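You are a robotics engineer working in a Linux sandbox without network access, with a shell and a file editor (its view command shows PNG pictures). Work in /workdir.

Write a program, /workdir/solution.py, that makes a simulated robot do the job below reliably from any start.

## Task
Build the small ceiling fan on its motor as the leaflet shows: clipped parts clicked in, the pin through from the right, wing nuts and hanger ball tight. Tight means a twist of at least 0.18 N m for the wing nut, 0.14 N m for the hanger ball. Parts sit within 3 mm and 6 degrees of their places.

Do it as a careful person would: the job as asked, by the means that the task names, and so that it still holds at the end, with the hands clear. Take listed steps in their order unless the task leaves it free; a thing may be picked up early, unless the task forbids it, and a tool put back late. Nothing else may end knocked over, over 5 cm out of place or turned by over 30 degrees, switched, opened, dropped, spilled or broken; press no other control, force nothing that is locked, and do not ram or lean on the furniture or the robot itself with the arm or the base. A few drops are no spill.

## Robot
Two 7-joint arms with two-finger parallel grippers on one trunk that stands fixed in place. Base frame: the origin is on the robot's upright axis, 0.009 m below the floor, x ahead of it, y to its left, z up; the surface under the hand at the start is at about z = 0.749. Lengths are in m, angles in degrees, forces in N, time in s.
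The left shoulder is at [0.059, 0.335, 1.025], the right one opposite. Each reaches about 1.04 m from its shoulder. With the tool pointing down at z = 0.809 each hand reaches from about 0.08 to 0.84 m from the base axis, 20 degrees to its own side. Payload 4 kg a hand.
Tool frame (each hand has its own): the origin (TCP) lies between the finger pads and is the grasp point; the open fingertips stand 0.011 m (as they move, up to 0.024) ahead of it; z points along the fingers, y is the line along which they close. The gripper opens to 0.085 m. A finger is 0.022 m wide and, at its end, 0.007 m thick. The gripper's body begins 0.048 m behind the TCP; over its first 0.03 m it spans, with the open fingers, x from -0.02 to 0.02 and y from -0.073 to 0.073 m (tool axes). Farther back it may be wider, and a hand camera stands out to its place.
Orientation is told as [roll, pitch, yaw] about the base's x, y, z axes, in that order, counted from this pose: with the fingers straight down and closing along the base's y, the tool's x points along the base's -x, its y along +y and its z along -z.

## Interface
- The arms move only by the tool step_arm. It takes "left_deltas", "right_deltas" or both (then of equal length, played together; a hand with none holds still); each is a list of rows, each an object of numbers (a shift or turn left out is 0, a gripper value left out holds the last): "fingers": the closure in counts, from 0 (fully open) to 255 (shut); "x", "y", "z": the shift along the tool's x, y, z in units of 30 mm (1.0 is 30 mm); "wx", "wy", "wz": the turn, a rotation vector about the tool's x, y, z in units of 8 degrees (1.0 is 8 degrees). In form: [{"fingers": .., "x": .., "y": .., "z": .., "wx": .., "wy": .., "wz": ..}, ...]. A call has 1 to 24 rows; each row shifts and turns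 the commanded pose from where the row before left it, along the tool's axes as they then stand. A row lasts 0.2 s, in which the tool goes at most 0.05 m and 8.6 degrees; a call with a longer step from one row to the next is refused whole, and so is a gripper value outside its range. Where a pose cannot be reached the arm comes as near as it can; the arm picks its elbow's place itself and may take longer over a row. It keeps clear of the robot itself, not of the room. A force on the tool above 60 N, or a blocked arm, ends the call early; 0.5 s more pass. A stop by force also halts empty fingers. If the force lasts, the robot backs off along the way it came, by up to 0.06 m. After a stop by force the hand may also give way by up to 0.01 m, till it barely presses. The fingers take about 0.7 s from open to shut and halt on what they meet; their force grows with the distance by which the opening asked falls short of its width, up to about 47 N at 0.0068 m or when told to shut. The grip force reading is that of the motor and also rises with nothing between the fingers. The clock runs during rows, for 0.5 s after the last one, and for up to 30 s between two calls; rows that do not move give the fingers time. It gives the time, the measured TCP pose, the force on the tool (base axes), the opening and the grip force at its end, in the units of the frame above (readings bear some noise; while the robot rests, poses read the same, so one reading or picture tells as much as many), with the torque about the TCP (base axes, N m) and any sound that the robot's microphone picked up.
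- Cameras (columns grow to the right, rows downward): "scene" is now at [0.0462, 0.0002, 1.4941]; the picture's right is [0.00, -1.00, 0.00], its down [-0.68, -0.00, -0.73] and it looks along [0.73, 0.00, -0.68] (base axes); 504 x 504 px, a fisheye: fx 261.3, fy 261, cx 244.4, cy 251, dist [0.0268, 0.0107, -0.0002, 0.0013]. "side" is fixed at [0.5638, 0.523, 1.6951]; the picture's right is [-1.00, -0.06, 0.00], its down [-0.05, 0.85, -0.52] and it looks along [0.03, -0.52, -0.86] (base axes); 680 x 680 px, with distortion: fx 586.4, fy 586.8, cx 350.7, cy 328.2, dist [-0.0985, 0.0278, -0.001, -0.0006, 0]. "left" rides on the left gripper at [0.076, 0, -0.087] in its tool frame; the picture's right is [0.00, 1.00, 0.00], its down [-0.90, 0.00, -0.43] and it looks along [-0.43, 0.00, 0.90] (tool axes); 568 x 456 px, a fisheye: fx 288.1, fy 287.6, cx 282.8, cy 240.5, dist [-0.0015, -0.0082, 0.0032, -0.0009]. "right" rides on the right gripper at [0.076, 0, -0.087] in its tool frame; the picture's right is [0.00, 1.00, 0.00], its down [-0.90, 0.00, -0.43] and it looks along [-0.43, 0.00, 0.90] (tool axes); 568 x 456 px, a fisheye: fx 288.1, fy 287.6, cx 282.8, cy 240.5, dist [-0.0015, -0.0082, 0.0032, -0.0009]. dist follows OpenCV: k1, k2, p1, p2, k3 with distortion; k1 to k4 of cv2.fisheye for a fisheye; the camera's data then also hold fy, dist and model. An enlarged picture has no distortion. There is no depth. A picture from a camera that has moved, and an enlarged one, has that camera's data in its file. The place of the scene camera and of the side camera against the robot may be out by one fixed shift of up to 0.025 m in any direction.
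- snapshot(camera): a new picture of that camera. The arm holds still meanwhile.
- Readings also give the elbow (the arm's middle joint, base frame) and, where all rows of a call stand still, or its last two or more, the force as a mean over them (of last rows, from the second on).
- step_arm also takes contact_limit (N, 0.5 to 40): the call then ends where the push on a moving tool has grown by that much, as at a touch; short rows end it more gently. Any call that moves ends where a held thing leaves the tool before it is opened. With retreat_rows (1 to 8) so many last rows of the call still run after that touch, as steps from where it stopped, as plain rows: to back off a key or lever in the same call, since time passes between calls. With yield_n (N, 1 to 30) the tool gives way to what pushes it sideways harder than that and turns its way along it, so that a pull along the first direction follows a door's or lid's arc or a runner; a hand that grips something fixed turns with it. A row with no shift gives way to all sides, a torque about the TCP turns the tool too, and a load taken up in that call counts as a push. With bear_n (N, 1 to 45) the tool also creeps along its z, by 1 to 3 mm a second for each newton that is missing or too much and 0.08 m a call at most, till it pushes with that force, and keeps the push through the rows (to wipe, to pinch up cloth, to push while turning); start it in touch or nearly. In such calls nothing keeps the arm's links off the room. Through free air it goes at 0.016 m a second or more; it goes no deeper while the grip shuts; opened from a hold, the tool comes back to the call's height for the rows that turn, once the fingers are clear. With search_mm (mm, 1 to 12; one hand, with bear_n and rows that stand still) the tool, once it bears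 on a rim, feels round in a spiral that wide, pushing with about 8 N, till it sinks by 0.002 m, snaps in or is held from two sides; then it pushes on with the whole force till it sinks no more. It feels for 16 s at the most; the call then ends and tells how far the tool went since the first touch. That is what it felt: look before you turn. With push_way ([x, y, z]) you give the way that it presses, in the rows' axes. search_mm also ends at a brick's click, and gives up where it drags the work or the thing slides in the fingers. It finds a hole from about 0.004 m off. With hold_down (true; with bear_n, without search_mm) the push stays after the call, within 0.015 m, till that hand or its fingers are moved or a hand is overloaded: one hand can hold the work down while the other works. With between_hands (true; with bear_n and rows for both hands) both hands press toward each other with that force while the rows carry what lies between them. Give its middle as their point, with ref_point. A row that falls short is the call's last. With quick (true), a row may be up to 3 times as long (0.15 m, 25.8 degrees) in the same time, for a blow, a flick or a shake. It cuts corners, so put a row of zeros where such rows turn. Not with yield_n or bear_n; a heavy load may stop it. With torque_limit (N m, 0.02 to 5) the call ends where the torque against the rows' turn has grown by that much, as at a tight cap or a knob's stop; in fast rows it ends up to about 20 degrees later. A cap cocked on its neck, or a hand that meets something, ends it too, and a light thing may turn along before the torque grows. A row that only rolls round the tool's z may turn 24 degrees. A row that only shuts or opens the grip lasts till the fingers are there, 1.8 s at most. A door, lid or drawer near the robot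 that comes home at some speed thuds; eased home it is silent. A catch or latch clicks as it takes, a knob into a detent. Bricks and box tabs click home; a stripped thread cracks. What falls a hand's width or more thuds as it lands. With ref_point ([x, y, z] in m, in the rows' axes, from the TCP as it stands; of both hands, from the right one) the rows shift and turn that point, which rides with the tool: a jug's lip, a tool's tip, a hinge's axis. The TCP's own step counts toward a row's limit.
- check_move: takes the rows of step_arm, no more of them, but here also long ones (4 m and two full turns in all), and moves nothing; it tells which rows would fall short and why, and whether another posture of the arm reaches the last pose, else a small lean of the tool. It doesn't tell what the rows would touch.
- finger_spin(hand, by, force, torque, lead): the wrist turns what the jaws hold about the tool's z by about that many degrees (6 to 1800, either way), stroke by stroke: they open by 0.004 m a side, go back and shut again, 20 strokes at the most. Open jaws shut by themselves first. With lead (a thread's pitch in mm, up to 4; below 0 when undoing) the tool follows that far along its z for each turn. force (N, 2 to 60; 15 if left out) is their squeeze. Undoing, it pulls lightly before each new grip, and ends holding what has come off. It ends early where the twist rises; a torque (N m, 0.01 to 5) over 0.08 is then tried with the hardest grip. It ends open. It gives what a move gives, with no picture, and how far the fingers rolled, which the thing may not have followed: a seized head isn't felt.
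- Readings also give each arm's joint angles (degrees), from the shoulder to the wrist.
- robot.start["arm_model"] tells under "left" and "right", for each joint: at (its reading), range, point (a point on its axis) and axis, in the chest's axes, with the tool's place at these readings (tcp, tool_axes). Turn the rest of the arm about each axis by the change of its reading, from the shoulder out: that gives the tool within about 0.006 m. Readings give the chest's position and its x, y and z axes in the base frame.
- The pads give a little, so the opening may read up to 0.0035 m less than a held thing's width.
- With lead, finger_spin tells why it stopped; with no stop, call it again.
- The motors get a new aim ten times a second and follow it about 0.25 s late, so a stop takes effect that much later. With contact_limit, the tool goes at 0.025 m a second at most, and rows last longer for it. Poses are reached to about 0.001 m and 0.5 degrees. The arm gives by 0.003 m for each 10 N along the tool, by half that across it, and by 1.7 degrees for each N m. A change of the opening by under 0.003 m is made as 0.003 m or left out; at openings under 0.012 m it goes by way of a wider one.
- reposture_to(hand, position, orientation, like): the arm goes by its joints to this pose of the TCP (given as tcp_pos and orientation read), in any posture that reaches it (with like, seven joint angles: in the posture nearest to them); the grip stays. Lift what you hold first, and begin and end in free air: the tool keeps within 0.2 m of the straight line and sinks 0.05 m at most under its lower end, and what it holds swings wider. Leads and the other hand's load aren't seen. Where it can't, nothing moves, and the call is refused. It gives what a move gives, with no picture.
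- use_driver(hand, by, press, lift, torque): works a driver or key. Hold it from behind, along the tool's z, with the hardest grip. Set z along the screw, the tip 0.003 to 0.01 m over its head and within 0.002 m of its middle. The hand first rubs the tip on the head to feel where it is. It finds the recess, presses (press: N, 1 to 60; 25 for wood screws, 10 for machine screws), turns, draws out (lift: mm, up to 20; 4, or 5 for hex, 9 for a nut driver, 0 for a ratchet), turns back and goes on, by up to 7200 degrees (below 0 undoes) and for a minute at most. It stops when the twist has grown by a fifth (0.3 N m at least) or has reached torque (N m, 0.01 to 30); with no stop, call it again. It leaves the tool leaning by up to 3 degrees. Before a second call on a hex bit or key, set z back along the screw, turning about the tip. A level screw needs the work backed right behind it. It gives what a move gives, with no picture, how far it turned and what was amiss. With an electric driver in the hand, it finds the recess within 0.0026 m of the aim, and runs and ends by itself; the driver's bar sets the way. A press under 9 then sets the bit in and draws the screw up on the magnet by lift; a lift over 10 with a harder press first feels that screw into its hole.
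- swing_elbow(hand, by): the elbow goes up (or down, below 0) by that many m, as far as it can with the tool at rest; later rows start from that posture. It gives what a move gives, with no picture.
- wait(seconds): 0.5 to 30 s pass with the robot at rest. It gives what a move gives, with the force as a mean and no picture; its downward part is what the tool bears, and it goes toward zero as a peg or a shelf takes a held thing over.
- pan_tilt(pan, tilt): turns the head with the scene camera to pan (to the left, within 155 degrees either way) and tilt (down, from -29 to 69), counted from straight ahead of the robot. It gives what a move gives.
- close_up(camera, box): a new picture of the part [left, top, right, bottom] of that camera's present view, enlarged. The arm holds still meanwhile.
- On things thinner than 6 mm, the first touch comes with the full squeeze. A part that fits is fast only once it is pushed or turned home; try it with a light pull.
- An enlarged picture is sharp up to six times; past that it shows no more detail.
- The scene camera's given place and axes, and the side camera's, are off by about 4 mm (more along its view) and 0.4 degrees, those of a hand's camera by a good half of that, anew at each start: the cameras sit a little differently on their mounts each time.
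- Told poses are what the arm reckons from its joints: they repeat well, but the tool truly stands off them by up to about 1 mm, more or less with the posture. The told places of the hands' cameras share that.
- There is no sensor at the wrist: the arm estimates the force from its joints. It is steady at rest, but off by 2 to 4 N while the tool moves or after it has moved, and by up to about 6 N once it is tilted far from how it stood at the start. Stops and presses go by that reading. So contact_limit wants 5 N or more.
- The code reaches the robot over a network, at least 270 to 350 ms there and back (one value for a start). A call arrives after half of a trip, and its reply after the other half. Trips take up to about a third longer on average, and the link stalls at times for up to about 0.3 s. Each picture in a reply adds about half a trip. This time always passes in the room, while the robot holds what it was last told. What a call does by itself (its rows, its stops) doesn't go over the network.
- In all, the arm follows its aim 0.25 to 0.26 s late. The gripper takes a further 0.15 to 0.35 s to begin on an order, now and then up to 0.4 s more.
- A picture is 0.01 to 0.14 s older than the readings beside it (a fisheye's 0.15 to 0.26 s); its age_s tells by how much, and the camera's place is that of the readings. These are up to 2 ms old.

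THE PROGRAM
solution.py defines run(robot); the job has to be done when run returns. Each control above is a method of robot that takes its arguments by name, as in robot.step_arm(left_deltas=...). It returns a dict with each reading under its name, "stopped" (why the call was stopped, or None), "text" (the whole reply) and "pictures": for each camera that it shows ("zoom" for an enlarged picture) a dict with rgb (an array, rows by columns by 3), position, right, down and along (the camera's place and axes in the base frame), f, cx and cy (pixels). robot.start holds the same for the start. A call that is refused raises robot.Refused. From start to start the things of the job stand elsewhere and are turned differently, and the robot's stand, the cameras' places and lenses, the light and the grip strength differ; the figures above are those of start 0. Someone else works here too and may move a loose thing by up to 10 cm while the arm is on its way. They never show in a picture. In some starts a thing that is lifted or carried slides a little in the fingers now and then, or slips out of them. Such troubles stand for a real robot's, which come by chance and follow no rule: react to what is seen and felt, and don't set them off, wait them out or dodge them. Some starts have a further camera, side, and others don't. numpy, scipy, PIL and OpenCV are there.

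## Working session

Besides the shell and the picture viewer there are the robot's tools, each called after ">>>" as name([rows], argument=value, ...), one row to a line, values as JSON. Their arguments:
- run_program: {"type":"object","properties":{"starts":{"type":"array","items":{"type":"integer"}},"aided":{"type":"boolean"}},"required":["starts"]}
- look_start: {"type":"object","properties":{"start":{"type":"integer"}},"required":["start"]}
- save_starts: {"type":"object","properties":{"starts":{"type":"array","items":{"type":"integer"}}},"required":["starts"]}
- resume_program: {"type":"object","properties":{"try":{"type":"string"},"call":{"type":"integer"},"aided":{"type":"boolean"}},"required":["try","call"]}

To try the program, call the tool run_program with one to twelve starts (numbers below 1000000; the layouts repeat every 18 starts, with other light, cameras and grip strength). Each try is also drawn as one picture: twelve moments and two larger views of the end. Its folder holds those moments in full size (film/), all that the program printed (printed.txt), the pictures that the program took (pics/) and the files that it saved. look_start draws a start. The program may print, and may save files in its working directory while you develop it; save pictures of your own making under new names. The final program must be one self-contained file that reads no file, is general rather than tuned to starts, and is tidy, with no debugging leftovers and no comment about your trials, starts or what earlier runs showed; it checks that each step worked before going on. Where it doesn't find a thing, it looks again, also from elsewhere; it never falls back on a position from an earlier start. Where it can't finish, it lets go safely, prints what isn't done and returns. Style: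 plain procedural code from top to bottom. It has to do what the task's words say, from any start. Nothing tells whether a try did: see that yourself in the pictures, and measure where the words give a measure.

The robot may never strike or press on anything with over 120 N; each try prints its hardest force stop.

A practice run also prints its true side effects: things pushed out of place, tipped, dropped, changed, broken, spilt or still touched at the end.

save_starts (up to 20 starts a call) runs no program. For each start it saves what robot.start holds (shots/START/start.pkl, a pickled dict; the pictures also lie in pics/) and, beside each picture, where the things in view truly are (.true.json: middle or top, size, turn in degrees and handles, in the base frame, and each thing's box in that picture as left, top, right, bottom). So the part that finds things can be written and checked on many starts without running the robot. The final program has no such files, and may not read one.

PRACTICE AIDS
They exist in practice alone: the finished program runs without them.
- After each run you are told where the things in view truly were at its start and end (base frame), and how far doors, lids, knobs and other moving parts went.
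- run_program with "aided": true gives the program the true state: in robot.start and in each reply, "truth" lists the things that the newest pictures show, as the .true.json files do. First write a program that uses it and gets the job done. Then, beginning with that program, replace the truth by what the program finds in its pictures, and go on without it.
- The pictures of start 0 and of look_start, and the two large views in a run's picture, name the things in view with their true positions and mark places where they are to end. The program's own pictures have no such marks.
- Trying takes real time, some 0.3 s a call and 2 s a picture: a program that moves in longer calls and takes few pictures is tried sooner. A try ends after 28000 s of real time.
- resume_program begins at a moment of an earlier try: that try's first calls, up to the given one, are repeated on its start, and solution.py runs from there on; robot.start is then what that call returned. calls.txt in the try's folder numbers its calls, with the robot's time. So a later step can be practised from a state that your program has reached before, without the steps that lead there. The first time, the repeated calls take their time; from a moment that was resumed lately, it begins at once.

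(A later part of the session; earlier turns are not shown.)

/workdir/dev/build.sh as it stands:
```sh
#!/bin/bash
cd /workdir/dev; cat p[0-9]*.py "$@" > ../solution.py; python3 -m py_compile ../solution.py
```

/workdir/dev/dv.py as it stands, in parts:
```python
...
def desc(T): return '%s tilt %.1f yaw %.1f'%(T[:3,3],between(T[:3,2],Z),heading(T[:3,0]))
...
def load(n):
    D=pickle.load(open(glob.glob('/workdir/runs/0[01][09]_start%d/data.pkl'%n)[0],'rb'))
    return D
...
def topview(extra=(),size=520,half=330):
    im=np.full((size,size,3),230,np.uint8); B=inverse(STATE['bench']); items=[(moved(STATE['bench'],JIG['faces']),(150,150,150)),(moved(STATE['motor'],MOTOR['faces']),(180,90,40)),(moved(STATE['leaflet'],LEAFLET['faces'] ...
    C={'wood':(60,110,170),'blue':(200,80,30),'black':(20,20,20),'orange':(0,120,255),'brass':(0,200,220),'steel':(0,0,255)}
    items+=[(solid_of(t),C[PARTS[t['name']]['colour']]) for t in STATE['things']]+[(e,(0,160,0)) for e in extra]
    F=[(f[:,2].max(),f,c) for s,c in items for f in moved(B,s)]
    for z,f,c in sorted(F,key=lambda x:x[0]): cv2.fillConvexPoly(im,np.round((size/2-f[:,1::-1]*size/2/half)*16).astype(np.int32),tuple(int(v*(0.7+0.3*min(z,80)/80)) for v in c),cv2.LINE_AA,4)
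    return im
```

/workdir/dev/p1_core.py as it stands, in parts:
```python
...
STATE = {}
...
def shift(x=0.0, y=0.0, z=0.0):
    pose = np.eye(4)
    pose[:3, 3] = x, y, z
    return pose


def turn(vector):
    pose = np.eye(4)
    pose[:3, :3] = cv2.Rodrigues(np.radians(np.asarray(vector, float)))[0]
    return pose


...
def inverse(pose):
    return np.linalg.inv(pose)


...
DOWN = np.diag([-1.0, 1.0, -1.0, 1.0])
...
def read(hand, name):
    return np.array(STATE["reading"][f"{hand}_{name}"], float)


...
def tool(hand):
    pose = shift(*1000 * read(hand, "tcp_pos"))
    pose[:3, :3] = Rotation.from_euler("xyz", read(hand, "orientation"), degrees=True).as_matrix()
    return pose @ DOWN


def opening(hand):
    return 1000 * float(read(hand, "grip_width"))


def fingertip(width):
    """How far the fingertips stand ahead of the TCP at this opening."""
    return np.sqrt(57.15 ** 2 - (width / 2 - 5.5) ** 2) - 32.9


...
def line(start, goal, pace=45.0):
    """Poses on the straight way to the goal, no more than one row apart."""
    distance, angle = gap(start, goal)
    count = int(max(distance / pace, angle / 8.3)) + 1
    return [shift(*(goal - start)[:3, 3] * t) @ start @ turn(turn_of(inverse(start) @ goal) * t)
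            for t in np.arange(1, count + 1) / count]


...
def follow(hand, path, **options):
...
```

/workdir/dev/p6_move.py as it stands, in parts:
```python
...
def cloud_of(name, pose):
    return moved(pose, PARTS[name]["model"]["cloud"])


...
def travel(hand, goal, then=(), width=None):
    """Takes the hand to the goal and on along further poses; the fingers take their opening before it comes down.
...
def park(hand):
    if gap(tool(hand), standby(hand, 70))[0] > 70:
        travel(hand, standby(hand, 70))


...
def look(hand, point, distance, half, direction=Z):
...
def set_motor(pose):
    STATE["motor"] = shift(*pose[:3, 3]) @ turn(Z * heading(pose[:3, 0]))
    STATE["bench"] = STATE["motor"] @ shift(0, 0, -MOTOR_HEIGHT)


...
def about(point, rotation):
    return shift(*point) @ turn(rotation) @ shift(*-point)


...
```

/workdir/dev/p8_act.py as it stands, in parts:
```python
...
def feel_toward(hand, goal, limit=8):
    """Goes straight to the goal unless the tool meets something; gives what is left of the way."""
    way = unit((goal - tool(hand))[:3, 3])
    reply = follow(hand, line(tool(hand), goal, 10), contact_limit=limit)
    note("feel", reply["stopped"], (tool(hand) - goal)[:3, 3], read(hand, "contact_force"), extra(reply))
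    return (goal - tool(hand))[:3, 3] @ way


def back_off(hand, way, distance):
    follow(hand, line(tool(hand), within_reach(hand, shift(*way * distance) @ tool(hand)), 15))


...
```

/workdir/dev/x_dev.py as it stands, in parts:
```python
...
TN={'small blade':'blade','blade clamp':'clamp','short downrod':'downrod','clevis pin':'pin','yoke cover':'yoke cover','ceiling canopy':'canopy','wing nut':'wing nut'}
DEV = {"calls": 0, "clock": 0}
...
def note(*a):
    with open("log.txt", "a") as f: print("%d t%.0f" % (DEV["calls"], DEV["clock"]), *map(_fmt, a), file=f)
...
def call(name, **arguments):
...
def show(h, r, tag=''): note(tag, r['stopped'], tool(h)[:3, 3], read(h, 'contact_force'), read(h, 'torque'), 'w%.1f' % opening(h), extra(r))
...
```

View /workdir/my/a.png

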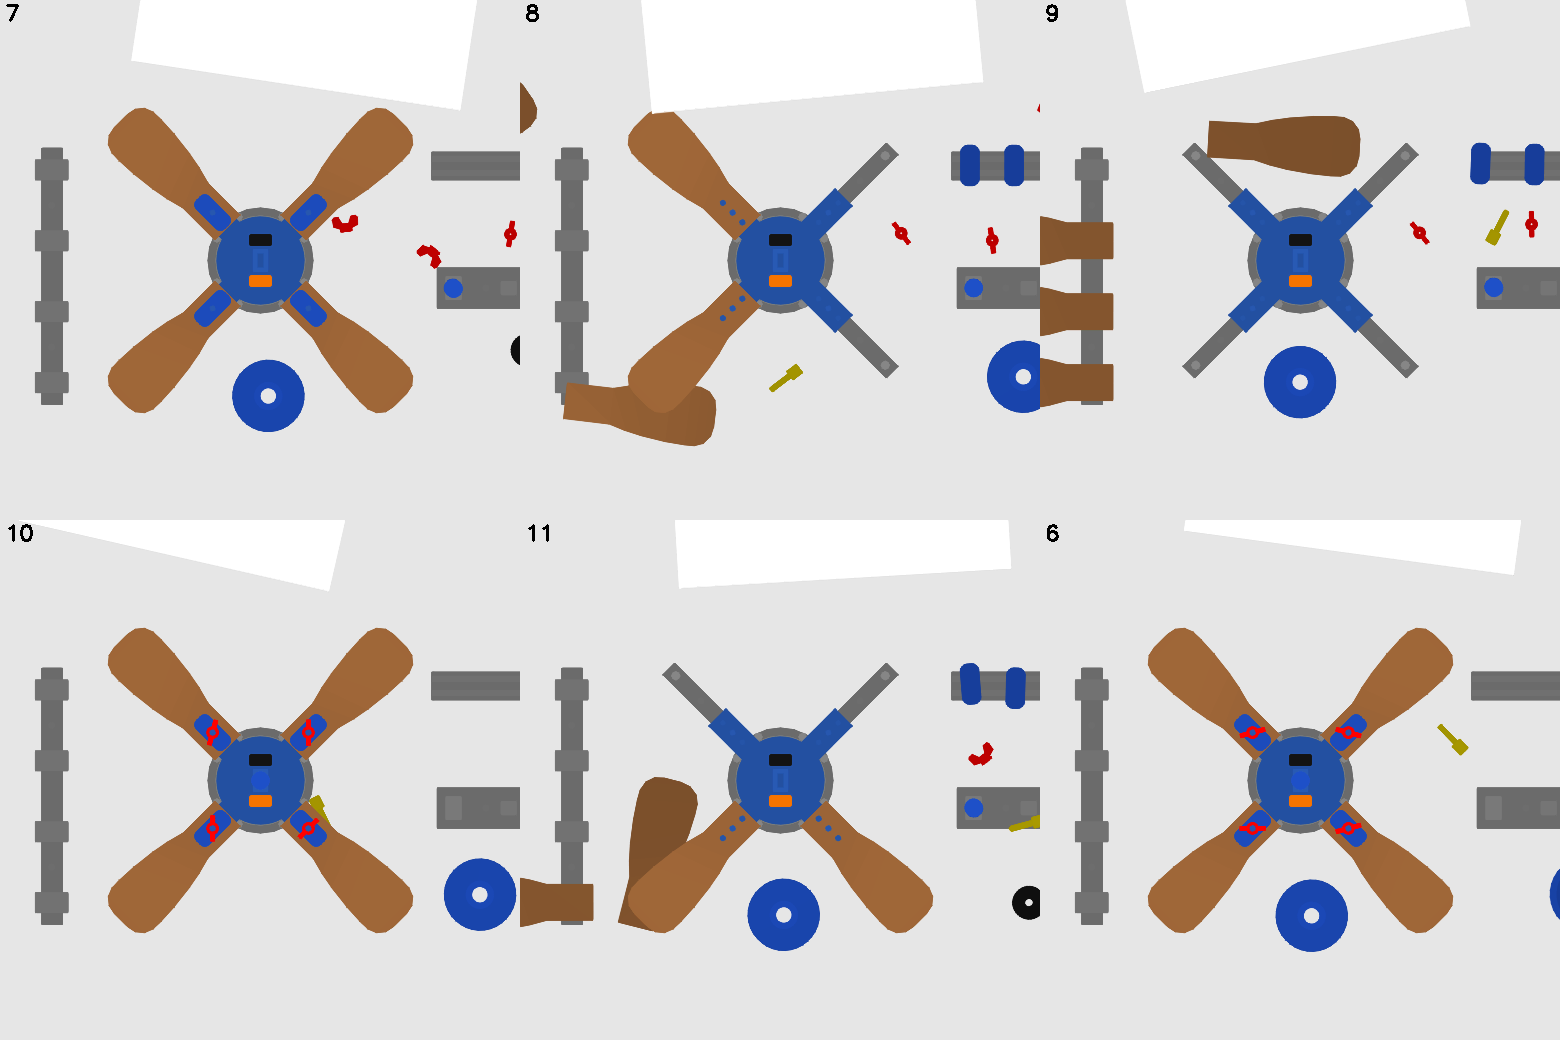

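```bash
cd /workdir; W=140 ./L 026 6 1440 1551 | grep -v "CHECK"| cut -d' ' -f1,3- | tail -32; ./P <<'E'
from dv import *
for s in (8,10):
    last=None
    for f in sorted(glob.glob(f'/workdir/runs/026_start{s}/ck_*.pkl'),key=lambda f:int(f.split('_')[-2])):
        S,D=pickle.load(open(f,'rb'))
        for q in D.get('truth',[]):
            if 'pin' in q['name'] and q['centre']!=last: print(s,round(D['clock']),q['centre'],q['tilt']); last=q['centre']
E
```

```text
1497 inspect pin False 0.99 0.52 [-0.26 0.25 -0.56] low 1.13 tilt 21.24
1497 err insb pin [-0.81 0.37 0.18] tilt 21/26
1497 plan pin {hand:right cost:4.27 final:True seats:True width:12.60 take:([0. 0. 1.] 26.60) put:([-0.08 -1. -0. ] 19.60)}
1503 pick pin right lean 20.00 support 0.59 shift [0.27 0.28 0.06]
1503 err pick pin [-0.54 0.65 0.28] tilt 21/26
1505 feel None [-0.23 -0.03 0.09] [-2.1 0. 2. ]
1506 shut [-0.03 -0.23 0.59] [-1.1 0.6 3.5] 12.90 12.60 45.1
1509 load pin 0.52 0.52 [0.37 0.09 0.21] [-0.05 -0.95 -0.21] w 12.90 0
1509 err load pin [-0.09 0.64 0.69] tilt 21/27
1514 load pin 0.61 0.61 [-0.11 0.12 -0.06] [-0.1 -0.02 -0.29] w 12.90 0
1514 err load pin [-0.7 -0.57 0.62] tilt 0/6
1514 motor 0.46 [-0.35 -0.86 -0.07]
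1518 feel None [-3.79 -25.38 -0.03] [0.1 0.6 -0.9] {right hand out of reach, approached as far as the arm can:row 1 (row 1: joint 4 at
1518 CAUGHT pin [-3.79 -25.38 -0.03]
1523 load pin 0.58 0.58 [0.03 -0.23 -0.23] [-0.21 0.05 -0.1 ] w 12.90 60
1523 err load pin [-0.46 0.17 1.09] tilt 0/6
1527 load pin 0.59 0.59 [0.05 0.13 0.07] [-0.04 -0.11 -0.12] w 12.90 0
1527 err load pin [-0.24 0.13 0.73] tilt 0/6
1527 motor 0.39 [0.32 -0.77 -0.13]
1531 feel None [-3.43 -25.46 0.46] [-0.1 -0.7 0. ] {right hand out of reach, approached as far as the arm can:row 1 (row 1: joint 4 at
1531 CAUGHT pin [-3.43 -25.46 0.46]
1536 load pin 0.56 0.56 [0.12 -0.29 -0.05] [0. -0.17 0.15] w 12.90 60
1536 err load pin [0.05 0.18 1.05] tilt 1/6
1540 load pin 0.60 0.60 [-0.05 -0. -0.01] [-0.1 0.04 -0.23] w 12.90 0
1540 err load pin [-0.52 -0.39 0.91] tilt 0/6
1540 motor 0.39 [0.19 -0.48 -0.21]
1544 feel None [-3.19 -25.4 0.22] [0.3 0.9 -0.4] {right hand out of reach, approached as far as the arm can:row 1 (row 1: joint 4 at i
1545 search None [669.6 -9.6 823.4] [-0.6 -0.4 -1.1] [0.11 -0.24 -0.03] w12.9 {right hand out of reach, approached as far as the arm c
1545 CAUGHT pin [-7.39 -11.2 1.52]
1546 FAILED advance (pin) the pin does not go on
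1551 load pin UNCLEAR 0.28 0.28 [-0.1 0.14 -0.07] [-0.28 0.28 -0.71] w 12.90 0
1551 err!!! load pin [3.18 11.27 -14.65] tilt 21/68
8 113 [0.504, -0.23, 0.752] 0
8 560 [0.503, -0.23, 0.777] 3
8 574 [0.493, -0.046, 0.752] 1
10 108 [0.262, -0.51, 0.751] 0
10 562 [0.263, -0.51, 0.775] 6
10 576 [0.389, -0.683, 0.751] 28
10 1896 [0.402, -0.621, 0.751] 65
10 1896 [0.408, -0.543, 0.75] 107
```

```bash
cd /workdir; for s in 0 5 9; do W=130 ./L 026 $s | grep -B6 "did not get hold" | grep -E "pick|feel|shut" | cut -d' ' -f1,3-; done; for s in 2 4 5 6; do  W=150 ./L 026 $s | grep -B2 "not yet tight" | grep -v "FAILED\|^--"| cut -d' ' -f1,3-; done
```

```text
571 pick blade left lean 46.83 support 0.62 shift [1.51 -0.73 0.39]
571 err pick blade [0.2 -0.66 0.01] tilt 7/7
575 feel None [0.56 0.54 -0.47] [0.9 -2.4 0. ]
577 shut [1.06 0.04 3.23] [1.6 -0.9 1.4] 0.00 44 36.8
594 pick blade left lean 37.16 support 0.63 shift [0.9 0.51 0.15]
594 err pick blade [-0.03 -0.25 -0.21] tilt 7/7
596 feel None [-0.45 -0.42 -0.36] [0.6 -1.6 0. ]
597 shut [1.05 0.48 3.14] [1.3 -2.1 1.9] 0.00 44 37.2
815 pick blade left lean 46.79 support 0.65 shift [0.95 0.55 -0.2 ]
815 err pick blade [-0.36 -0.16 0.41] tilt 7/7
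819 feel None [-0.48 -0.08 -0.62] [0.6 -2.6 -0.8]
820 shut [-0.28 0.42 2.78] [0.5 -1.4 1.8] 0.00 44 35.4
933 pick blade left lean 7.27 support 0.76 shift [0.41 0.19 -0.03]
933 err pick blade [-0.16 -0.38 -0.18] tilt 7/7
937 feel None [-0.65 -0.17 -0.92] [-1.3 0.5 -1. ]
939 shut [1.35 -0.27 2.48] [0.8 -0.1 1.9] 0.00 44 33.6
138 pick terminal block left lean 0.00 support 0.68 shift [0.26 -0.49 -0.02]
141 feel None [-1.03 -0.25 -0.88] [2.6 -2.1 2.9]
143 shut [0.77 -0.15 0.62] [0.5 -0.9 -1.8] 0.00 26 25.9
857 pick clamp right lean 5.00 support 0.61 shift [0.28 -0.25 0.04]
857 err pick clamp [0.02 1.14 0.45] tilt 1/0
861 feel None [0. -0.39 0.17] [2. 2.3 0.5]
862 shut [-0.5 0.11 -0.03] [2.4 2.7 -0.4] 0.00 22 28.3
510 pick blade right lean 48.44 support 0.52 shift [-0.3 -0.01 0.35]
510 err pick blade [1.14 1. -0.74] tilt 6/7
514 feel None [1.01 0.43 -0.37] [-2.8 0.1 -1.1]
516 shut [3.01 -2.37 4.63] [0. 1.3 1.5] 0.00 44 31.0
1153 stroke 12 None [570.4 133.1 844.5] [-0.8 2.4 -2.4] [-0.66 -0.24 0.04] w13.2
1155 feel TOUCH [0.24 0.42 6.33] [-0.4 2.6 -0.7]
887 STOPPED step_arm row 1 (right hand): the held thing left the tool
888 confirm None [586.4 -45.1 844.1] [1.5 0.7 3.1] [0.24 -0.27 0.08] w12.9
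1634 stroke 1 row 8 (right hand): TORQUE [721. 8.5 841.9] [2.1 -0.8 -0.4] [0.15 -0.05 0.24] w12.5
1636 confirm None [721. 8.5 841.9] [1. 0.8 0.6] [0.01 -0.07 -0.02] w12.7
1667 stroke 3 row 9 (right hand): TORQUE [721.3 8.5 840.9] [1.5 -0.4 2. ] [0.2 0.17 0.09] w12.5
1669 confirm None [721.5 8. 840.7] [2.5 1.3 2.1] [-0.09 0.34 0. ] w13.3
1708 stroke 4 row 7 (right hand): TORQUE [719.6 11.2 837.3] [2.6 -0.6 0.8] [0.06 0.17 0.05] w12.7
1710 confirm None [720.4 10.6 838. ] [1.1 1.2 1.2] [-0.11 0.04 -0.09] w13.3
903 stroke 4 row 3 (right hand): TORQUE [606.7 -23.2 833.9] [-0.3 -1.3 0.4] [0.17 -0.25 -0.1 ] w12.5
905 confirm None [606.6 -22.9 833.6] [1.4 -0.1 1. ] [0. -0.35 -0.04] w12.9
1356 stroke 11 row 6 (right hand): TORQUE [614.6 95.7 831.6] [-0.1 -0.9 -0.7] [0.14 -0.09 0.01] w12.5
1358 confirm None [614.8 96.1 831.8] [-2. 0.3 -1.1] [0.04 -0.44 -0.03] w12.9
```

```bash
cd /workdir; V=zzz W=420 ./L 026 6 1510 1518 | grep "joints\|feel" | cut -d' ' -f1,3-; W=150 ./L 026 0 560 700 | grep -v "CHECK\|stock\|feel\|err load\|err pick"| cut -d' ' -f1,3- | head -20;  ./P <<'E'
from dv import *
for s,name,calls in ((5,'terminal block',(120,260)),(5,'clamp',(850,960)),(0,'blade',(550,700))):
    for f in sorted(glob.glob(f'/workdir/runs/026_start{s}/ck_*.pkl'),key=lambda f:int(f.split('_')[-2])):
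        S,D=pickle.load(open(f,'rb'))
        if calls[0]<=D['calls']<=calls[1]: print(s,D['calls'],[desc(t['pose']) for t in S['things'] if t['name']==name and not t['fitted']][:4 if name!='blade' else 0])
E
```

```text
1511 joints right [12. 79. -9. 12. -18. 102. -115.] [732. 27. 103. -114.] minbend 54
1518 feel None [-3.79 -25.38 -0.03] [0.1 0.6 -0.9] {right hand out of reach, approached as far as the arm can:row 1 (row 1: joint 4 at its end (1 is at the shoulder); short by 0.009 m and 0.0 degrees)}
562 inspect blade False 1.18 0.69 [-0.37 1.63 0.75] low -1.05 tilt 6.70
562 err insb blade [-1.36 0.06 -0.51] tilt 7/7
562 plan blade {hand:left cost:18.04 final:False seats:False width:44 take:([0. 0. 1.] 70.00) put:([0. 0. 1.] 70.00)}
571 pick blade left lean 46.83 support 0.62 shift [1.51 -0.73 0.39]
572 short (6.63 0.17) [5.6 82.6 -5.1 20.1 -42.1 60.5 -109.1] (724.57 -47.44 60.65 108.43)
577 shut [1.06 0.04 3.23] [1.6 -0.9 1.4] 0.00 44 36.8
579 FAILED advance (blade) the fingers did not get hold of the blade
588 inspect blade False 1.15 0.66 [-30.21 -20.11 -0.11] low -0.40 tilt 6.89
588 err insb blade [-1.01 -0.77 -0.11] tilt 7/7
588 plan blade {hand:left cost:16.91 final:False seats:False width:44 take:([0. 0. 1.] 63.00) put:([0. 0. 1.] 70.00)}
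594 pick blade left lean 37.16 support 0.63 shift [0.9 0.51 0.15]
597 shut [1.05 0.48 3.14] [1.3 -2.1 1.9] 0.00 44 37.2
599 FAILED advance (blade) the fingers did not get hold of the blade
608 inspect blade False 0.49 0.13 [-17.04 -16.53 -1.22] low -2.85 tilt 6.89
608 err!!! insb blade [4.93 2.22 -1.43] tilt 7/7
608 FAILED advance (blade) the blade is not where it was
681 inspect blade False 1.15 0.66 [0.01 1.41 1.78] low 0.99 tilt 7.40
681 err insb blade [-1.3 -0.24 1.27] tilt 7/7
681 plan blade {hand:left cost:8.14 final:True seats:True width:44 take:([0. 0. 1.] 51.00) put:([0. 0. 1.] 58.00)}
689 pick blade left lean 30.02 support 0.67 shift [0.76 -0.58 -0.28]
5 145 ['[653.69 134.71 745.58] tilt 93.0 yaw 144.7']
5 155 []
5 219 ['[601.84 114.72 743.71] tilt 87.9 yaw 147.3']
5 253 ['[586.71 125.58 769.08] tilt 89.3 yaw -96.4']
5 864 ['[ 779.03 -350.81  752.46] tilt 1.1 yaw 4.5', '[ 775.63 -399.09  751.44] tilt 3.8 yaw 172.8', '[ 776.93 -456.85  752.37] tilt 0.9 yaw -0.8']
5 874 ['[ 775.63 -399.09  751.44] tilt 3.8 yaw 172.8', '[ 776.93 -456.85  752.37] tilt 0.9 yaw -0.8']
5 940 ['[ 776.92 -456.79  752.26] tilt 1.2 yaw -0.9', '[ 784.27 -385.3   750.77] tilt 2.9 yaw 6.7', '[ 776.2  -407.54  752.16] tilt 3.4 yaw -173.2']
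5 960 ['[ 776.92 -456.79  752.26] tilt 1.2 yaw -0.9', '[ 784.43 -387.09  776.56] tilt 1.1 yaw -173.5', '[ 776.2  -407.54  752.16] tilt 3.4 yaw -173.2']
0 553 []
0 579 []
0 599 []
0 609 []
0 673 []
0 699 []
```

```bash
cd /workdir; ./P <<'E'
import re,glob,collections,numpy as np
R=collections.defaultdict(list)
for f in sorted(glob.glob('/workdir/runs/026*/log.txt')):
    for l in open(f):
        if ' plan ' in l: seats='seats:True' in l; jaw=re.findall(r'\] ([\d.]+)\) put',l)
        if m:=re.search(r' pick (.*) (left|right) lean ([\d.]+)',l): name,lean=m[1],float(m[3])
        if m:=re.search(r' feel .*?\[([^\]]*)\] \[',l): fz=float(m[1].split()[2])
        if m:=re.search(r' shut \[(.*?)\] \[(.*?)\] ([\d.]+) ([\d.]+)',l):
            R[name,m[4] if seats or name=='blade' else 'mk',seats].append((float(m[1].split()[2]),fz,float(m[2].split()[2]),lean,float(m[3]),jaw[0]))
for k,v in R.items(): print(k,len(v),'rise med %.1f'%np.median([x[0] for x in v]),' '.join('(%.1f z%.1f F%.0f l%.0f w%.0f j%.2s)'%x for x in sorted(v) if x[0]>1.6 or not k[2]))
E
```

```text
('terminal block', '26', True) 26 rise med 0.1 
('capacitor', '26', True) 24 rise med 0.3 
('wing nut', '31', True) 50 rise med 0.2 
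('yoke cover', '34', True) 12 rise med 0.3 
('blade', '44', False) 6 rise med 3.0 (0.4 z-0.6 F2 l48 w45 j64) (1.1 z0.1 F3 l42 w45 j64) (2.8 z-0.6 F2 l47 w0 j70) (3.1 z-0.4 F2 l37 w0 j63) (3.2 z-0.5 F1 l47 w0 j70) (4.6 z-0.4 F2 l48 w0 j63)
('blade', '44', True) 47 rise med 0.2 (2.5 z-0.9 F2 l7 w0 j58)
('clamp', '22', True) 21 rise med 0.1 
('downrod', '21', True) 7 rise med 0.2 
('pin', '12.60', True) 10 rise med 0.4 
('canopy', '4', True) 5 rise med 0.2 
('hanger ball', '40', True) 5 rise med -0.1 
('terminal block', 'mk', False) 2 rise med 0.2 (0.1 z1.0 F-0 l10 w26 j40) (0.2 z0.5 F2 l40 w26 j40)
('clamp', '50', True) 15 rise med 0.4 
('wing nut', 'mk', False) 5 rise med 0.2 (-0.1 z-0.6 F2 l10 w18 j31) (0.2 z-0.0 F-1 l20 w18 j31) (0.2 z0.3 F-1 l0 w14 j26) (0.5 z0.1 F2 l30 w9 j31) (0.9 z-0.6 F3 l40 w12 j39)
('pin', 'mk', False) 1 rise med 0.7 (0.7 z0.8 F3 l1 w6 j19)
('blade', '74', False) 1 rise med -0.2 (-0.2 z-0.2 F0 l40 w73 j85)
```

```bash
cd /workdir/dev; cat > e4.py <<'E'


def truth_of(name, near):
    call("snapshot", camera="right")
    q = min((q for q in DEV["truth"] if TN.get(q["name"]) == name), key=lambda q: np.linalg.norm(1000 * np.array(q["centre"]) - near), default=None)
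    return q and (1000 * np.array(q["centre"]), q.get("yaw"), q.get("tilt"))
def assemble():
    set_motor(shift(666, -48, 802) @ turn(Z * -1)); STATE["leaflet"] = STATE["bench"] @ shift(280)
    hand = "right"; park("left")
    for name, at, lean, way, force in (("blade", [864, -40, 756], 40, [-20, -20], 5), ("blade", [844, -60, 756], 40, [20, 20], 12), ("wing nut", [729, -211, 760], 20, [-30, 30], 5), ("wing nut", [707, -309, 760], 0, [0, 40], 5), ("pin", [654, -387, 762], 0, [25, -25], 5), ("canopy", [473+18, -419, 752], 0, [0, -40], 5)):
        pose = shift(*at) @ turn(Y * -lean) @ turn(Z * 180) @ DOWN @ shift(-10.5 * np.sign(lean), 0, -fingertip(0))
        travel(hand, shift(0, 0, 120) @ pose, [shift(0, 0, 25) @ pose], width=0)
        before = truth_of(name, at)
        rest = read(hand, "contact_force")
        feel_toward(hand, shift(0, 0, -12) @ pose, force)
        show(hand, STATE["reading"], "touch")
        r = follow(hand, [shift(0, 0, -2) @ tool(hand)] + line(shift(0, 0, -2) @ tool(hand), shift(*way, -2) @ tool(hand), 4))
        show(hand, r, "dragged")
        back_off(hand, Z, 30)
        note("RESULT", name, way, before, truth_of(name, at))
        back_off(hand, Z, 100)
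        call("wait", seconds=10)
        note("RESULT later", truth_of(name, at))
E
./build.sh x_dev.py e4.py
```

```text
(no output)
```

>>> run_program(starts=[0], aided=true)

```text
start 0: the program ran to its end; ended at 169 s after 65 calls; force stops 0; side effects: none; picture: runs/027_start0/film.png
truly, at the start (base frame, m): small blade middle [0.519, 0.289, 0.768], turned 89.0 degrees; blade clamp middle [0.782, -0.291, 0.766], turned -1.0 degrees; small blade middle [0.864, -0.032, 0.754], turned -87.0 degrees; blade clamp middle [0.786, -0.352, 0.766], turned -1.0 degrees; small blade middle [0.661, 0.242, 0.764], turned 126.0 degrees; blade clamp middle [0.784, -0.409, 0.766], turned -4.0 degrees; small blade middle [0.883, 0.294, 0.754], turned -73.0 degrees; blade clamp middle [0.779, -0.459, 0.766], turned -1.0 degrees; short downrod middle [0.627, -0.293, 0.818], turned -91.0 degrees; clevis pin middle [0.656, -0.385, 0.757], turned 37.0 degrees; yoke cover middle [0.509, -0.262, 0.777], turned 12.0 degrees; ceiling canopy middle [0.473, -0.419, 0.766], turned -6.0 degrees; wing nut middle [0.729, -0.211, 0.756], turned 52.0 degrees; wing nut middle [0.707, -0.309, 0.756], turned -94.0 degrees; wing nut middle [0.705, -0.363, 0.756], turned -72.0 degrees; wing nut middle [0.693, -0.439, 0.756], turned 105.0 degrees
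truly, at the end (base frame, m): small blade middle [0.519, 0.289, 0.768], turned 89.0 degrees; blade clamp middle [0.782, -0.291, 0.766], turned -1.0 degrees; small blade middle [0.865, -0.029, 0.754], turned -88.0 degrees; blade clamp middle [0.786, -0.352, 0.766], turned -1.0 degrees; small blade middle [0.661, 0.242, 0.764], turned 126.0 degrees; blade clamp middle [0.784, -0.409, 0.766], turned -4.0 degrees; small blade middle [0.883, 0.294, 0.754], turned -73.0 degrees; blade clamp middle [0.779, -0.459, 0.766], turned -1.0 degrees; short downrod middle [0.627, -0.293, 0.818], turned -91.0 degrees; clevis pin middle [0.669, -0.396, 0.755], turned 36.0 degrees; yoke cover middle [0.509, -0.262, 0.777], turned 12.0 degrees; ceiling canopy middle [0.474, -0.458, 0.766], turned -6.0 degrees; wing nut middle [0.731, -0.21, 0.756], turned 52.0 degrees; wing nut middle [0.707, -0.304, 0.756], turned -94.0 degrees; wing nut middle [0.705, -0.363, 0.756], turned -72.0 degrees; wing nut middle [0.693, -0.439, 0.756], turned 105.0 degrees
```

```bash
cd /workdir; W=130 ./L 027 0 | grep -v feel | cut -d' ' -f3-
```

```text
touch TOUCH [840.5 -40.6 780.9] [-1.8 0. 1. ] [-0.01 -0.17 0.1 ] w0.0
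dragged None [820.1 -59.9 780.5] [1.3 3.8 6.6] [-0.24 0.35 -0.28] w0.0
RESULT blade (-20 -20) ([864. -32. 754.] -87.00 7) ([845. -50. 754.] -87.00 7)
RESULT later ([845. -50. 754.] -87.00 7)
touch TOUCH [821.1 -59.2 780.6] [-1.5 0. 0.9] [0.08 -0.21 0.03] w0.0
dragged None [839.8 -40.1 780.6] [-3.1 -0.6 4.6] [0.01 -0.39 -0.01] w0.0
RESULT blade (20 20) ([845. -50. 754.] -87.00 7) ([865. -29. 754.] -88.00 7)
RESULT later ([865. -29. 754.] -88.00 7)
touch TOUCH [711.2 -210.2 783.6] [-1.3 -0.4 2.8] [0.04 -0.2 0.08] w0.0
dragged None [680.2 -181.3 781.1] [0.9 0. 2.7] [0.13 0.17 -0.01] w0.0
RESULT wing nut (-30 30) ([729. -211. 756.] 52.00 90) ([731. -210. 756.] 52.00 90)
RESULT later ([731. -210. 756.] 52.00 90)
touch TOUCH [707.3 -309.6 786.7] [-2.1 1.2 1.6] [-0.13 -0.4 0.01] w0.0
dragged None [706.9 -269.5 784.8] [-0.7 1.3 0.5] [-0.16 -0.23 -0.03] w0.0
RESULT wing nut (0 40) ([707. -309. 756.] -94.00 90) ([707. -304. 756.] -94.00 90)
RESULT later ([707. -304. 756.] -94.00 90)
touch TOUCH [653.7 -387.5 785.1] [-1.3 0.4 2.1] [0.02 -0.16 0.01] w0.0
dragged None [678.4 -412.6 782.8] [-1.2 2. -0.2] [-0.17 -0.19 -0.04] w0.0
RESULT pin (25 -25) ([656. -385. 757.] 37.00 149) ([669. -396. 755.] 36.00 9)
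RESULT later ([669. -396. 755.] 36.00 9)
touch TOUCH [492.5 -418.8 779.6] [-1.6 0.5 2.2] [0.07 -0.17 0.1 ] w0.0
dragged None [492.1 -457.7 779.5] [-0.4 2.5 5.3] [-0.1 -0.24 -0.13] w0.0
RESULT canopy (0 -40) ([473. -419. 766.] -6.00 0) ([474. -458. 766.] -6.00 0)
RESULT later ([474. -458. 766.] -6.00 0)
real time 123.25 cpu 1.53
```

```bash
cd /workdir; ./P <<'E'
from dv import *
import re,collections
R=[]
for s in range(12):
    L=open(f'/workdir/runs/026_start{s}/log.txt').read().split('\n')
    for i,l in enumerate(L):
        if 'CHECKPOINT picked' in l:
            c=int(l.split()[0]); t=int(l.split()[1][1:]); S,D=pickle.load(open(glob.glob(f'/workdir/runs/026_start{s}/ck_{c}_*')[0],'rb')); STATE.update(S); m=D['move']; name=m['thing']['name']
            j=next(k for k in range(i,len(L)) if 'let go' in L[k] or 'slipped' in L[k] or 'real time' in L[k])
            P=cloud_of(name,inverse(m['pose'])); w=opening(m['hand']); tip=fingertip(w)
            g=-tool(m['hand'])[2,:3]; out=[]
            for side in (1,-1):
                Q=P[(side*P[:,1]>w/2-1)&(side*P[:,1]<w/2+2)]
                out.append(max([d for d in np.arange(0,30,.5) if np.any((abs(Q[:,0]+g[0]*d)<11)&(Q[:,2]+g[2]*d<tip))],default=-1))
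            ev='DROP' if 'slipped' in L[j] else 'slide' if any('!!! load' in x or 'WIDE' in x for x in L[i:j]) else ''
            R.append((s,name,min(out),ev,m['final'],int(L[j].split()[1][1:])-t,c))
for r in R:
    if r[3]: print(*r)
T=[r for r in R if r[0] in (0,1,4,5,6,10,11)]
for lo,hi in((-2,3),(3,4.5),(4.5,6),(6,9),(9,40)): print(lo,hi,len(x:=[r for r in T if lo<=r[2]<hi]),sum(r[3]=='DROP' for r in x),sum(r[3]=='slide' for r in x))
E
for a in "1 668 680" "5 535 547" "0 838 851"; do W=120 ./L 026 $a | grep -E "plan|pick bl|shut|STOP"; done
```

```text
0 capacitor 10.0 DROP True 9 320
0 blade 1.0 DROP False 10 848
0 clamp 3.5 DROP True 3 1152
0 wing nut 7.5 DROP False 4 1703
1 terminal block 9.5 DROP True 3 170
1 clamp 5.5 slide True 73 880
1 wing nut 5.0 slide False 20 1460
1 yoke cover 11.0 DROP True 44 1775
3 capacitor 13.5 slide True 31 494
4 terminal block 9.0 slide True 27 166
4 wing nut 11.0 DROP True 2 974
5 blade 4.0 slide False 13 722
5 clamp 2.5 DROP True 3 1042
5 wing nut 6.0 slide True 41 1169
5 wing nut 5.5 slide False 12 1295
5 wing nut 1.0 slide False 19 1432
5 wing nut 6.0 slide True 45 1594
6 blade 3.0 slide True 35 430
6 clamp 3.5 slide True 31 675
6 pin 8.0 slide True 79 1510
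8 blade 12.5 slide True 15 673
10 blade 9.5 slide True 31 509
10 wing nut 10.0 DROP True 5 1116
11 wing nut 5.0 DROP False 6 347
11 blade 10.0 slide True 15 532
11 blade 1.5 DROP True 2 568
-2 3 13 3 1
3 4.5 23 1 3
4.5 6 27 1 3
6 9 37 1 3
9 40 70 5 3
669 t1228 plan blade {hand:left cost:2.94 final:True seats:True width:44 take:([0. 0. 1.] 58.00) put:([0. 0. 1.] 58.00)}
674 t1238 pick blade left lean 0.15 support 0.61 shift [-0.06 0.3 0.09]
674 t1238 err pick blade [0.12 0.51 -0.1 ] tilt 0/0
679 t1246 shut [0.19 0.38 0.2 ] [0.4 -0.4 1.3] 44.00 44 45.3
680 t1248 STOPPED step_arm row 2 (left hand): the held thing left the tool
535 t971 plan blade {hand:left cost:1.53 final:True seats:True width:44 take:([0. 0. 1.] 58.00) put:([0. 0. 1.] 58.00)}
540 t979 pick blade left lean 9.94 support 0.67 shift [-0.35 -0.19 -0.01]
540 t979 err pick blade [-0.38 -0.76 0.81] tilt 0/0
546 t987 shut [-0.17 -0.19 -0.32] [1.1 -1. 1. ] 43.90 44 36.4
547 t988 STOPPED step_arm row 2 (left hand): the held thing left the tool
839 t1502 pick blade left lean 48.32 support 0.74 shift [-0.33 0.08 0.06]
839 t1502 err pick blade [-0.55 -0.93 0.16] tilt 7/7
844 t1509 shut [-0.04 0.76 0.41] [1.4 -2.7 2.5] 45.00 44 46.4
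851 t1524 STOPPED step_arm row 6 (left hand): the held thing left the tool
```

```bash
cd /workdir
cd dev; ./P <<'E'
s=open('e4.py').read()
a=s.index('    for name, at'); b=s.index('\n',a)
s=s[:a]+'    for name, at, lean, way, force, spin, rot in (("blade", [864, -40, 756], 40, [0, 0], 5, 0, 30), ("blade", [864, -40, 756], 40, [0, 0], 5, 30, -30), ("blade", [861, 25, 756], 45, [0, 0], 5, 15, 20), ("blade", [861, 25, 756], 45, [0, 0], 5, 35, -20), ("blade", [861, 25, 756], 45, [-25, 0], 5, 25, 0)):'+s[b:]
s=s.replace('pose = shift(*at) @ turn','pose = shift(*at) @ turn(Z*spin) @ turn').replace('r = follow(hand, [shift(0, 0, -2) @ tool(hand)] + line(shift(0, 0, -2) @ tool(hand), shift(*way, -2) @ tool(hand), 4))','r = follow(hand, [shift(*np.multiply(way,t),-3)@about(np.array(at,float),Z*rot*t)@tool(hand) for t in np.linspace(0,1,14)])').replace('        call("wait", seconds=10)\n        note("RESULT later", truth_of(name, at))\n','')
open('e4.py','w').write(s)
E
./build.sh x_dev.py e4.py
```

```text
bash: ./P: No such file or directory
```

>>> run_program(starts=[0], aided=true)

```text
start 0: the program ran to its end; ended at 169 s after 65 calls; force stops 0; side effects: none; picture: runs/028_start0/film.png
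truly, at the start (base frame, m): small blade middle [0.519, 0.289, 0.768], turned 89.0 degrees; blade clamp middle [0.782, -0.291, 0.766], turned -1.0 degrees; small blade middle [0.864, -0.032, 0.754], turned -87.0 degrees; blade clamp middle [0.786, -0.352, 0.766], turned -1.0 degrees; small blade middle [0.661, 0.242, 0.764], turned 126.0 degrees; blade clamp middle [0.784, -0.409, 0.766], turned -4.0 degrees; small blade middle [0.883, 0.294, 0.754], turned -73.0 degrees; blade clamp middle [0.779, -0.459, 0.766], turned -1.0 degrees; short downrod middle [0.627, -0.293, 0.818], turned -91.0 degrees; clevis pin middle [0.656, -0.385, 0.757], turned 37.0 degrees; yoke cover middle [0.509, -0.262, 0.777], turned 12.0 degrees; ceiling canopy middle [0.473, -0.419, 0.766], turned -6.0 degrees; wing nut middle [0.729, -0.211, 0.756], turned 52.0 degrees; wing nut middle [0.707, -0.309, 0.756], turned -94.0 degrees; wing nut middle [0.705, -0.363, 0.756], turned -72.0 degrees; wing nut middle [0.693, -0.439, 0.756], turned 105.0 degrees
truly, at the end (base frame, m): small blade middle [0.519, 0.289, 0.768], turned 89.0 degrees; blade clamp middle [0.782, -0.291, 0.766], turned -1.0 degrees; small blade middle [0.867, -0.029, 0.754], turned -87.0 degrees; blade clamp middle [0.786, -0.352, 0.766], turned -1.0 degrees; small blade middle [0.661, 0.242, 0.764], turned 126.0 degrees; blade clamp middle [0.784, -0.409, 0.766], turned -4.0 degrees; small blade middle [0.883, 0.294, 0.754], turned -73.0 degrees; blade clamp middle [0.779, -0.459, 0.766], turned -1.0 degrees; short downrod middle [0.627, -0.293, 0.818], turned -91.0 degrees; clevis pin middle [0.666, -0.393, 0.757], turned 37.0 degrees; yoke cover middle [0.509, -0.262, 0.777], turned 12.0 degrees; ceiling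 canopy middle [0.531, -0.507, 0.766], turned 21.0 degrees; wing nut middle [0.73, -0.21, 0.756], turned 50.0 degrees; wing nut middle [0.707, -0.302, 0.756], turned -92.0 degrees; wing nut middle [0.705, -0.363, 0.756], turned -72.0 degrees; wing nut middle [0.693, -0.439, 0.756], turned 105.0 degrees
```

```bash
cd /workdir; W=130 ./L 028 0 | grep "RESULT\|dragged\|Err" | cut -d' ' -f3-
```

```text
dragged None [820.2 -59.7 780.5] [1.1 1.5 4.1] [-0.02 0.1 -0.13] w0.0
RESULT blade (-20 -20) ([864. -32. 754.] -87.00 7) ([847. -50. 754.] -87.00 7)
RESULT later ([847. -50. 754.] -87.00 7)
dragged None [840. -40.2 780.4] [-1.3 0.7 4.6] [-0.08 -0.31 -0.02] w0.0
RESULT blade (20 20) ([847. -50. 754.] -87.00 7) ([867. -29. 754.] -87.00 7)
RESULT later ([867. -29. 754.] -87.00 7)
dragged None [680. -181.9 781.3] [0.3 -0.5 2.4] [0.17 0.13 0.03] w0.0
RESULT wing nut (-30 30) ([729. -211. 756.] 52.00 90) ([730. -210. 756.] 50.00 90)
RESULT later ([730. -210. 756.] 50.00 90)
dragged None [706.8 -269.7 784.3] [-0.8 1.2 0.8] [-0.09 -0.26 -0.07] w0.0
RESULT wing nut (0 40) ([707. -309. 756.] -94.00 90) ([707. -302. 756.] -92.00 90)
RESULT later ([707. -302. 756.] -92.00 90)
dragged None [678.6 -412.7 783.3] [-1.4 1.7 -0.4] [-0.14 -0.24 -0.03] w0.0
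RESULT pin (25 -25) ([656. -385. 757.] 37.00 149) ([666. -393. 757.] 37.00 12)
RESULT later ([666. -393. 757.] 37.00 12)
dragged None [491.4 -457.1 773.3] [-1.7 5.5 7.4] [-0.1 -0.1 -0.19] w0.0
RESULT canopy (0 -40) ([520. -485. 768.] 9.00 2) ([531. -507. 766.] 21.00 0)
RESULT later ([531. -507. 766.] 21.00 0)
```

```bash
cd /workdir; ./P <<'E'
s=open('e4.py').read()
a=s.index('    for name, at'); b=s.index('\n',a)
s=s[:a]+'    for name, at, lean, way, force, spin, rot in (("blade", [864, -40, 756], 40, [0, 0], 5, 0, 30), ("blade", [864, -40, 756], 40, [0, 0], 5, 30, -30), ("blade", [861, 25, 756], 45, [0, 0], 5, 15, 20), ("blade", [861, 25, 756], 45, [0, 0], 5, 35, -20), ("blade", [861, 25, 756], 45, [-25, 0], 5, 25, 0)):'+s[b:]
s=s.replace('pose = shift(*at) @ turn','pose = shift(*at) @ turn(Z*spin) @ turn').replace('r = follow(hand, [shift(0, 0, -2) @ tool(hand)] + line(shift(0, 0, -2) @ tool(hand), shift(*way, -2) @ tool(hand), 4))','r = follow(hand, [shift(*np.multiply(way,t),-3)@about(np.array(at,float),Z*rot*t)@tool(hand) for t in np.linspace(0,1,14)])').replace('        call("wait", seconds=10)\n        note("RESULT later", truth_of(name, at))\n','')
open('e4.py','w').write(s)
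E
dev/build.sh x_dev.py e4.py; grep -c "Z\*rot" solution.py
```

```text
1
```

>>> run_program(starts=[0], aided=true)

```text
start 0: the program ran to its end; ended at 87 s after 45 calls; force stops 0; side effects: none; picture: runs/029_start0/film.png
truly, at the start (base frame, m): small blade middle [0.519, 0.289, 0.768], turned 89.0 degrees; blade clamp middle [0.782, -0.291, 0.766], turned -1.0 degrees; small blade middle [0.864, -0.032, 0.754], turned -87.0 degrees; blade clamp middle [0.786, -0.352, 0.766], turned -1.0 degrees; small blade middle [0.661, 0.242, 0.764], turned 126.0 degrees; blade clamp middle [0.784, -0.409, 0.766], turned -4.0 degrees; small blade middle [0.883, 0.294, 0.754], turned -73.0 degrees; blade clamp middle [0.779, -0.459, 0.766], turned -1.0 degrees; short downrod middle [0.627, -0.293, 0.818], turned -91.0 degrees; clevis pin middle [0.656, -0.385, 0.757], turned 37.0 degrees; yoke cover middle [0.509, -0.262, 0.777], turned 12.0 degrees; ceiling canopy middle [0.473, -0.419, 0.766], turned -6.0 degrees; wing nut middle [0.729, -0.211, 0.756], turned 52.0 degrees; wing nut middle [0.707, -0.309, 0.756], turned -94.0 degrees; wing nut middle [0.705, -0.363, 0.756], turned -72.0 degrees; wing nut middle [0.693, -0.439, 0.756], turned 105.0 degrees
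truly, at the end (base frame, m): small blade middle [0.519, 0.289, 0.768], turned 89.0 degrees; blade clamp middle [0.782, -0.291, 0.766], turned -1.0 degrees; small blade middle [0.858, -0.026, 0.754], turned -70.0 degrees; blade clamp middle [0.786, -0.352, 0.766], turned -1.0 degrees; small blade middle [0.661, 0.242, 0.764], turned 126.0 degrees; blade clamp middle [0.784, -0.409, 0.766], turned -4.0 degrees; small blade middle [0.883, 0.294, 0.754], turned -73.0 degrees; blade clamp middle [0.779, -0.459, 0.766], turned -1.0 degrees; short downrod middle [0.627, -0.293, 0.818], turned -91.0 degrees; clevis pin middle [0.656, -0.385, 0.757], turned 37.0 degrees; yoke cover middle [0.509, -0.262, 0.777], turned 12.0 degrees; ceiling canopy middle [0.473, -0.419, 0.766], turned -6.0 degrees; wing nut middle [0.729, -0.211, 0.756], turned 52.0 degrees; wing nut middle [0.707, -0.309, 0.756], turned -94.0 degrees; wing nut middle [0.705, -0.363, 0.756], turned -72.0 degrees; wing nut middle [0.693, -0.439, 0.756], turned 105.0 degrees
```

```bash
cd /workdir; W=130 ./L 029 0 | grep "RESULT\|dragged\|Err" | cut -d' ' -f3-
```

```text
dragged None [842.6 -49.7 780.8] [-1.5 2.7 3.7] [-0.01 -0.07 -0.17] w0.0
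RESULT blade (0 0) ([864. -32. 754.] -87.00 7) ([866. -35. 754.] -86.00 7)
dragged None [841.3 -40.6 780.4] [0.4 -0.6 5.4] [-0.05 0.17 -0.05] w0.0
RESULT blade (0 0) ([866. -35. 754.] -86.00 7) ([867. -31. 754.] -87.00 7)
dragged None [841.6 11.8 781. ] [-3.6 0.7 8. ] [-0.31 -0.08 -0.24] w0.0
RESULT blade (0 0) ([867. -31. 754.] -87.00 7) ([872. -34. 754.] -84.00 7)
dragged None [839.6 14.9 781.1] [0.2 -5. 4.6] [0.16 0.05 0.66] w0.0
RESULT blade (0 0) ([872. -34. 754.] -84.00 7) ([871. -34. 754.] -84.00 8)
dragged None [818. 12.7 781.2] [2.1 -0.1 3.5] [0.02 -0.21 0.13] w0.0
RESULT blade (-25 0) ([871. -34. 754.] -84.00 7) ([858. -26. 754.] -70.00 7)
```

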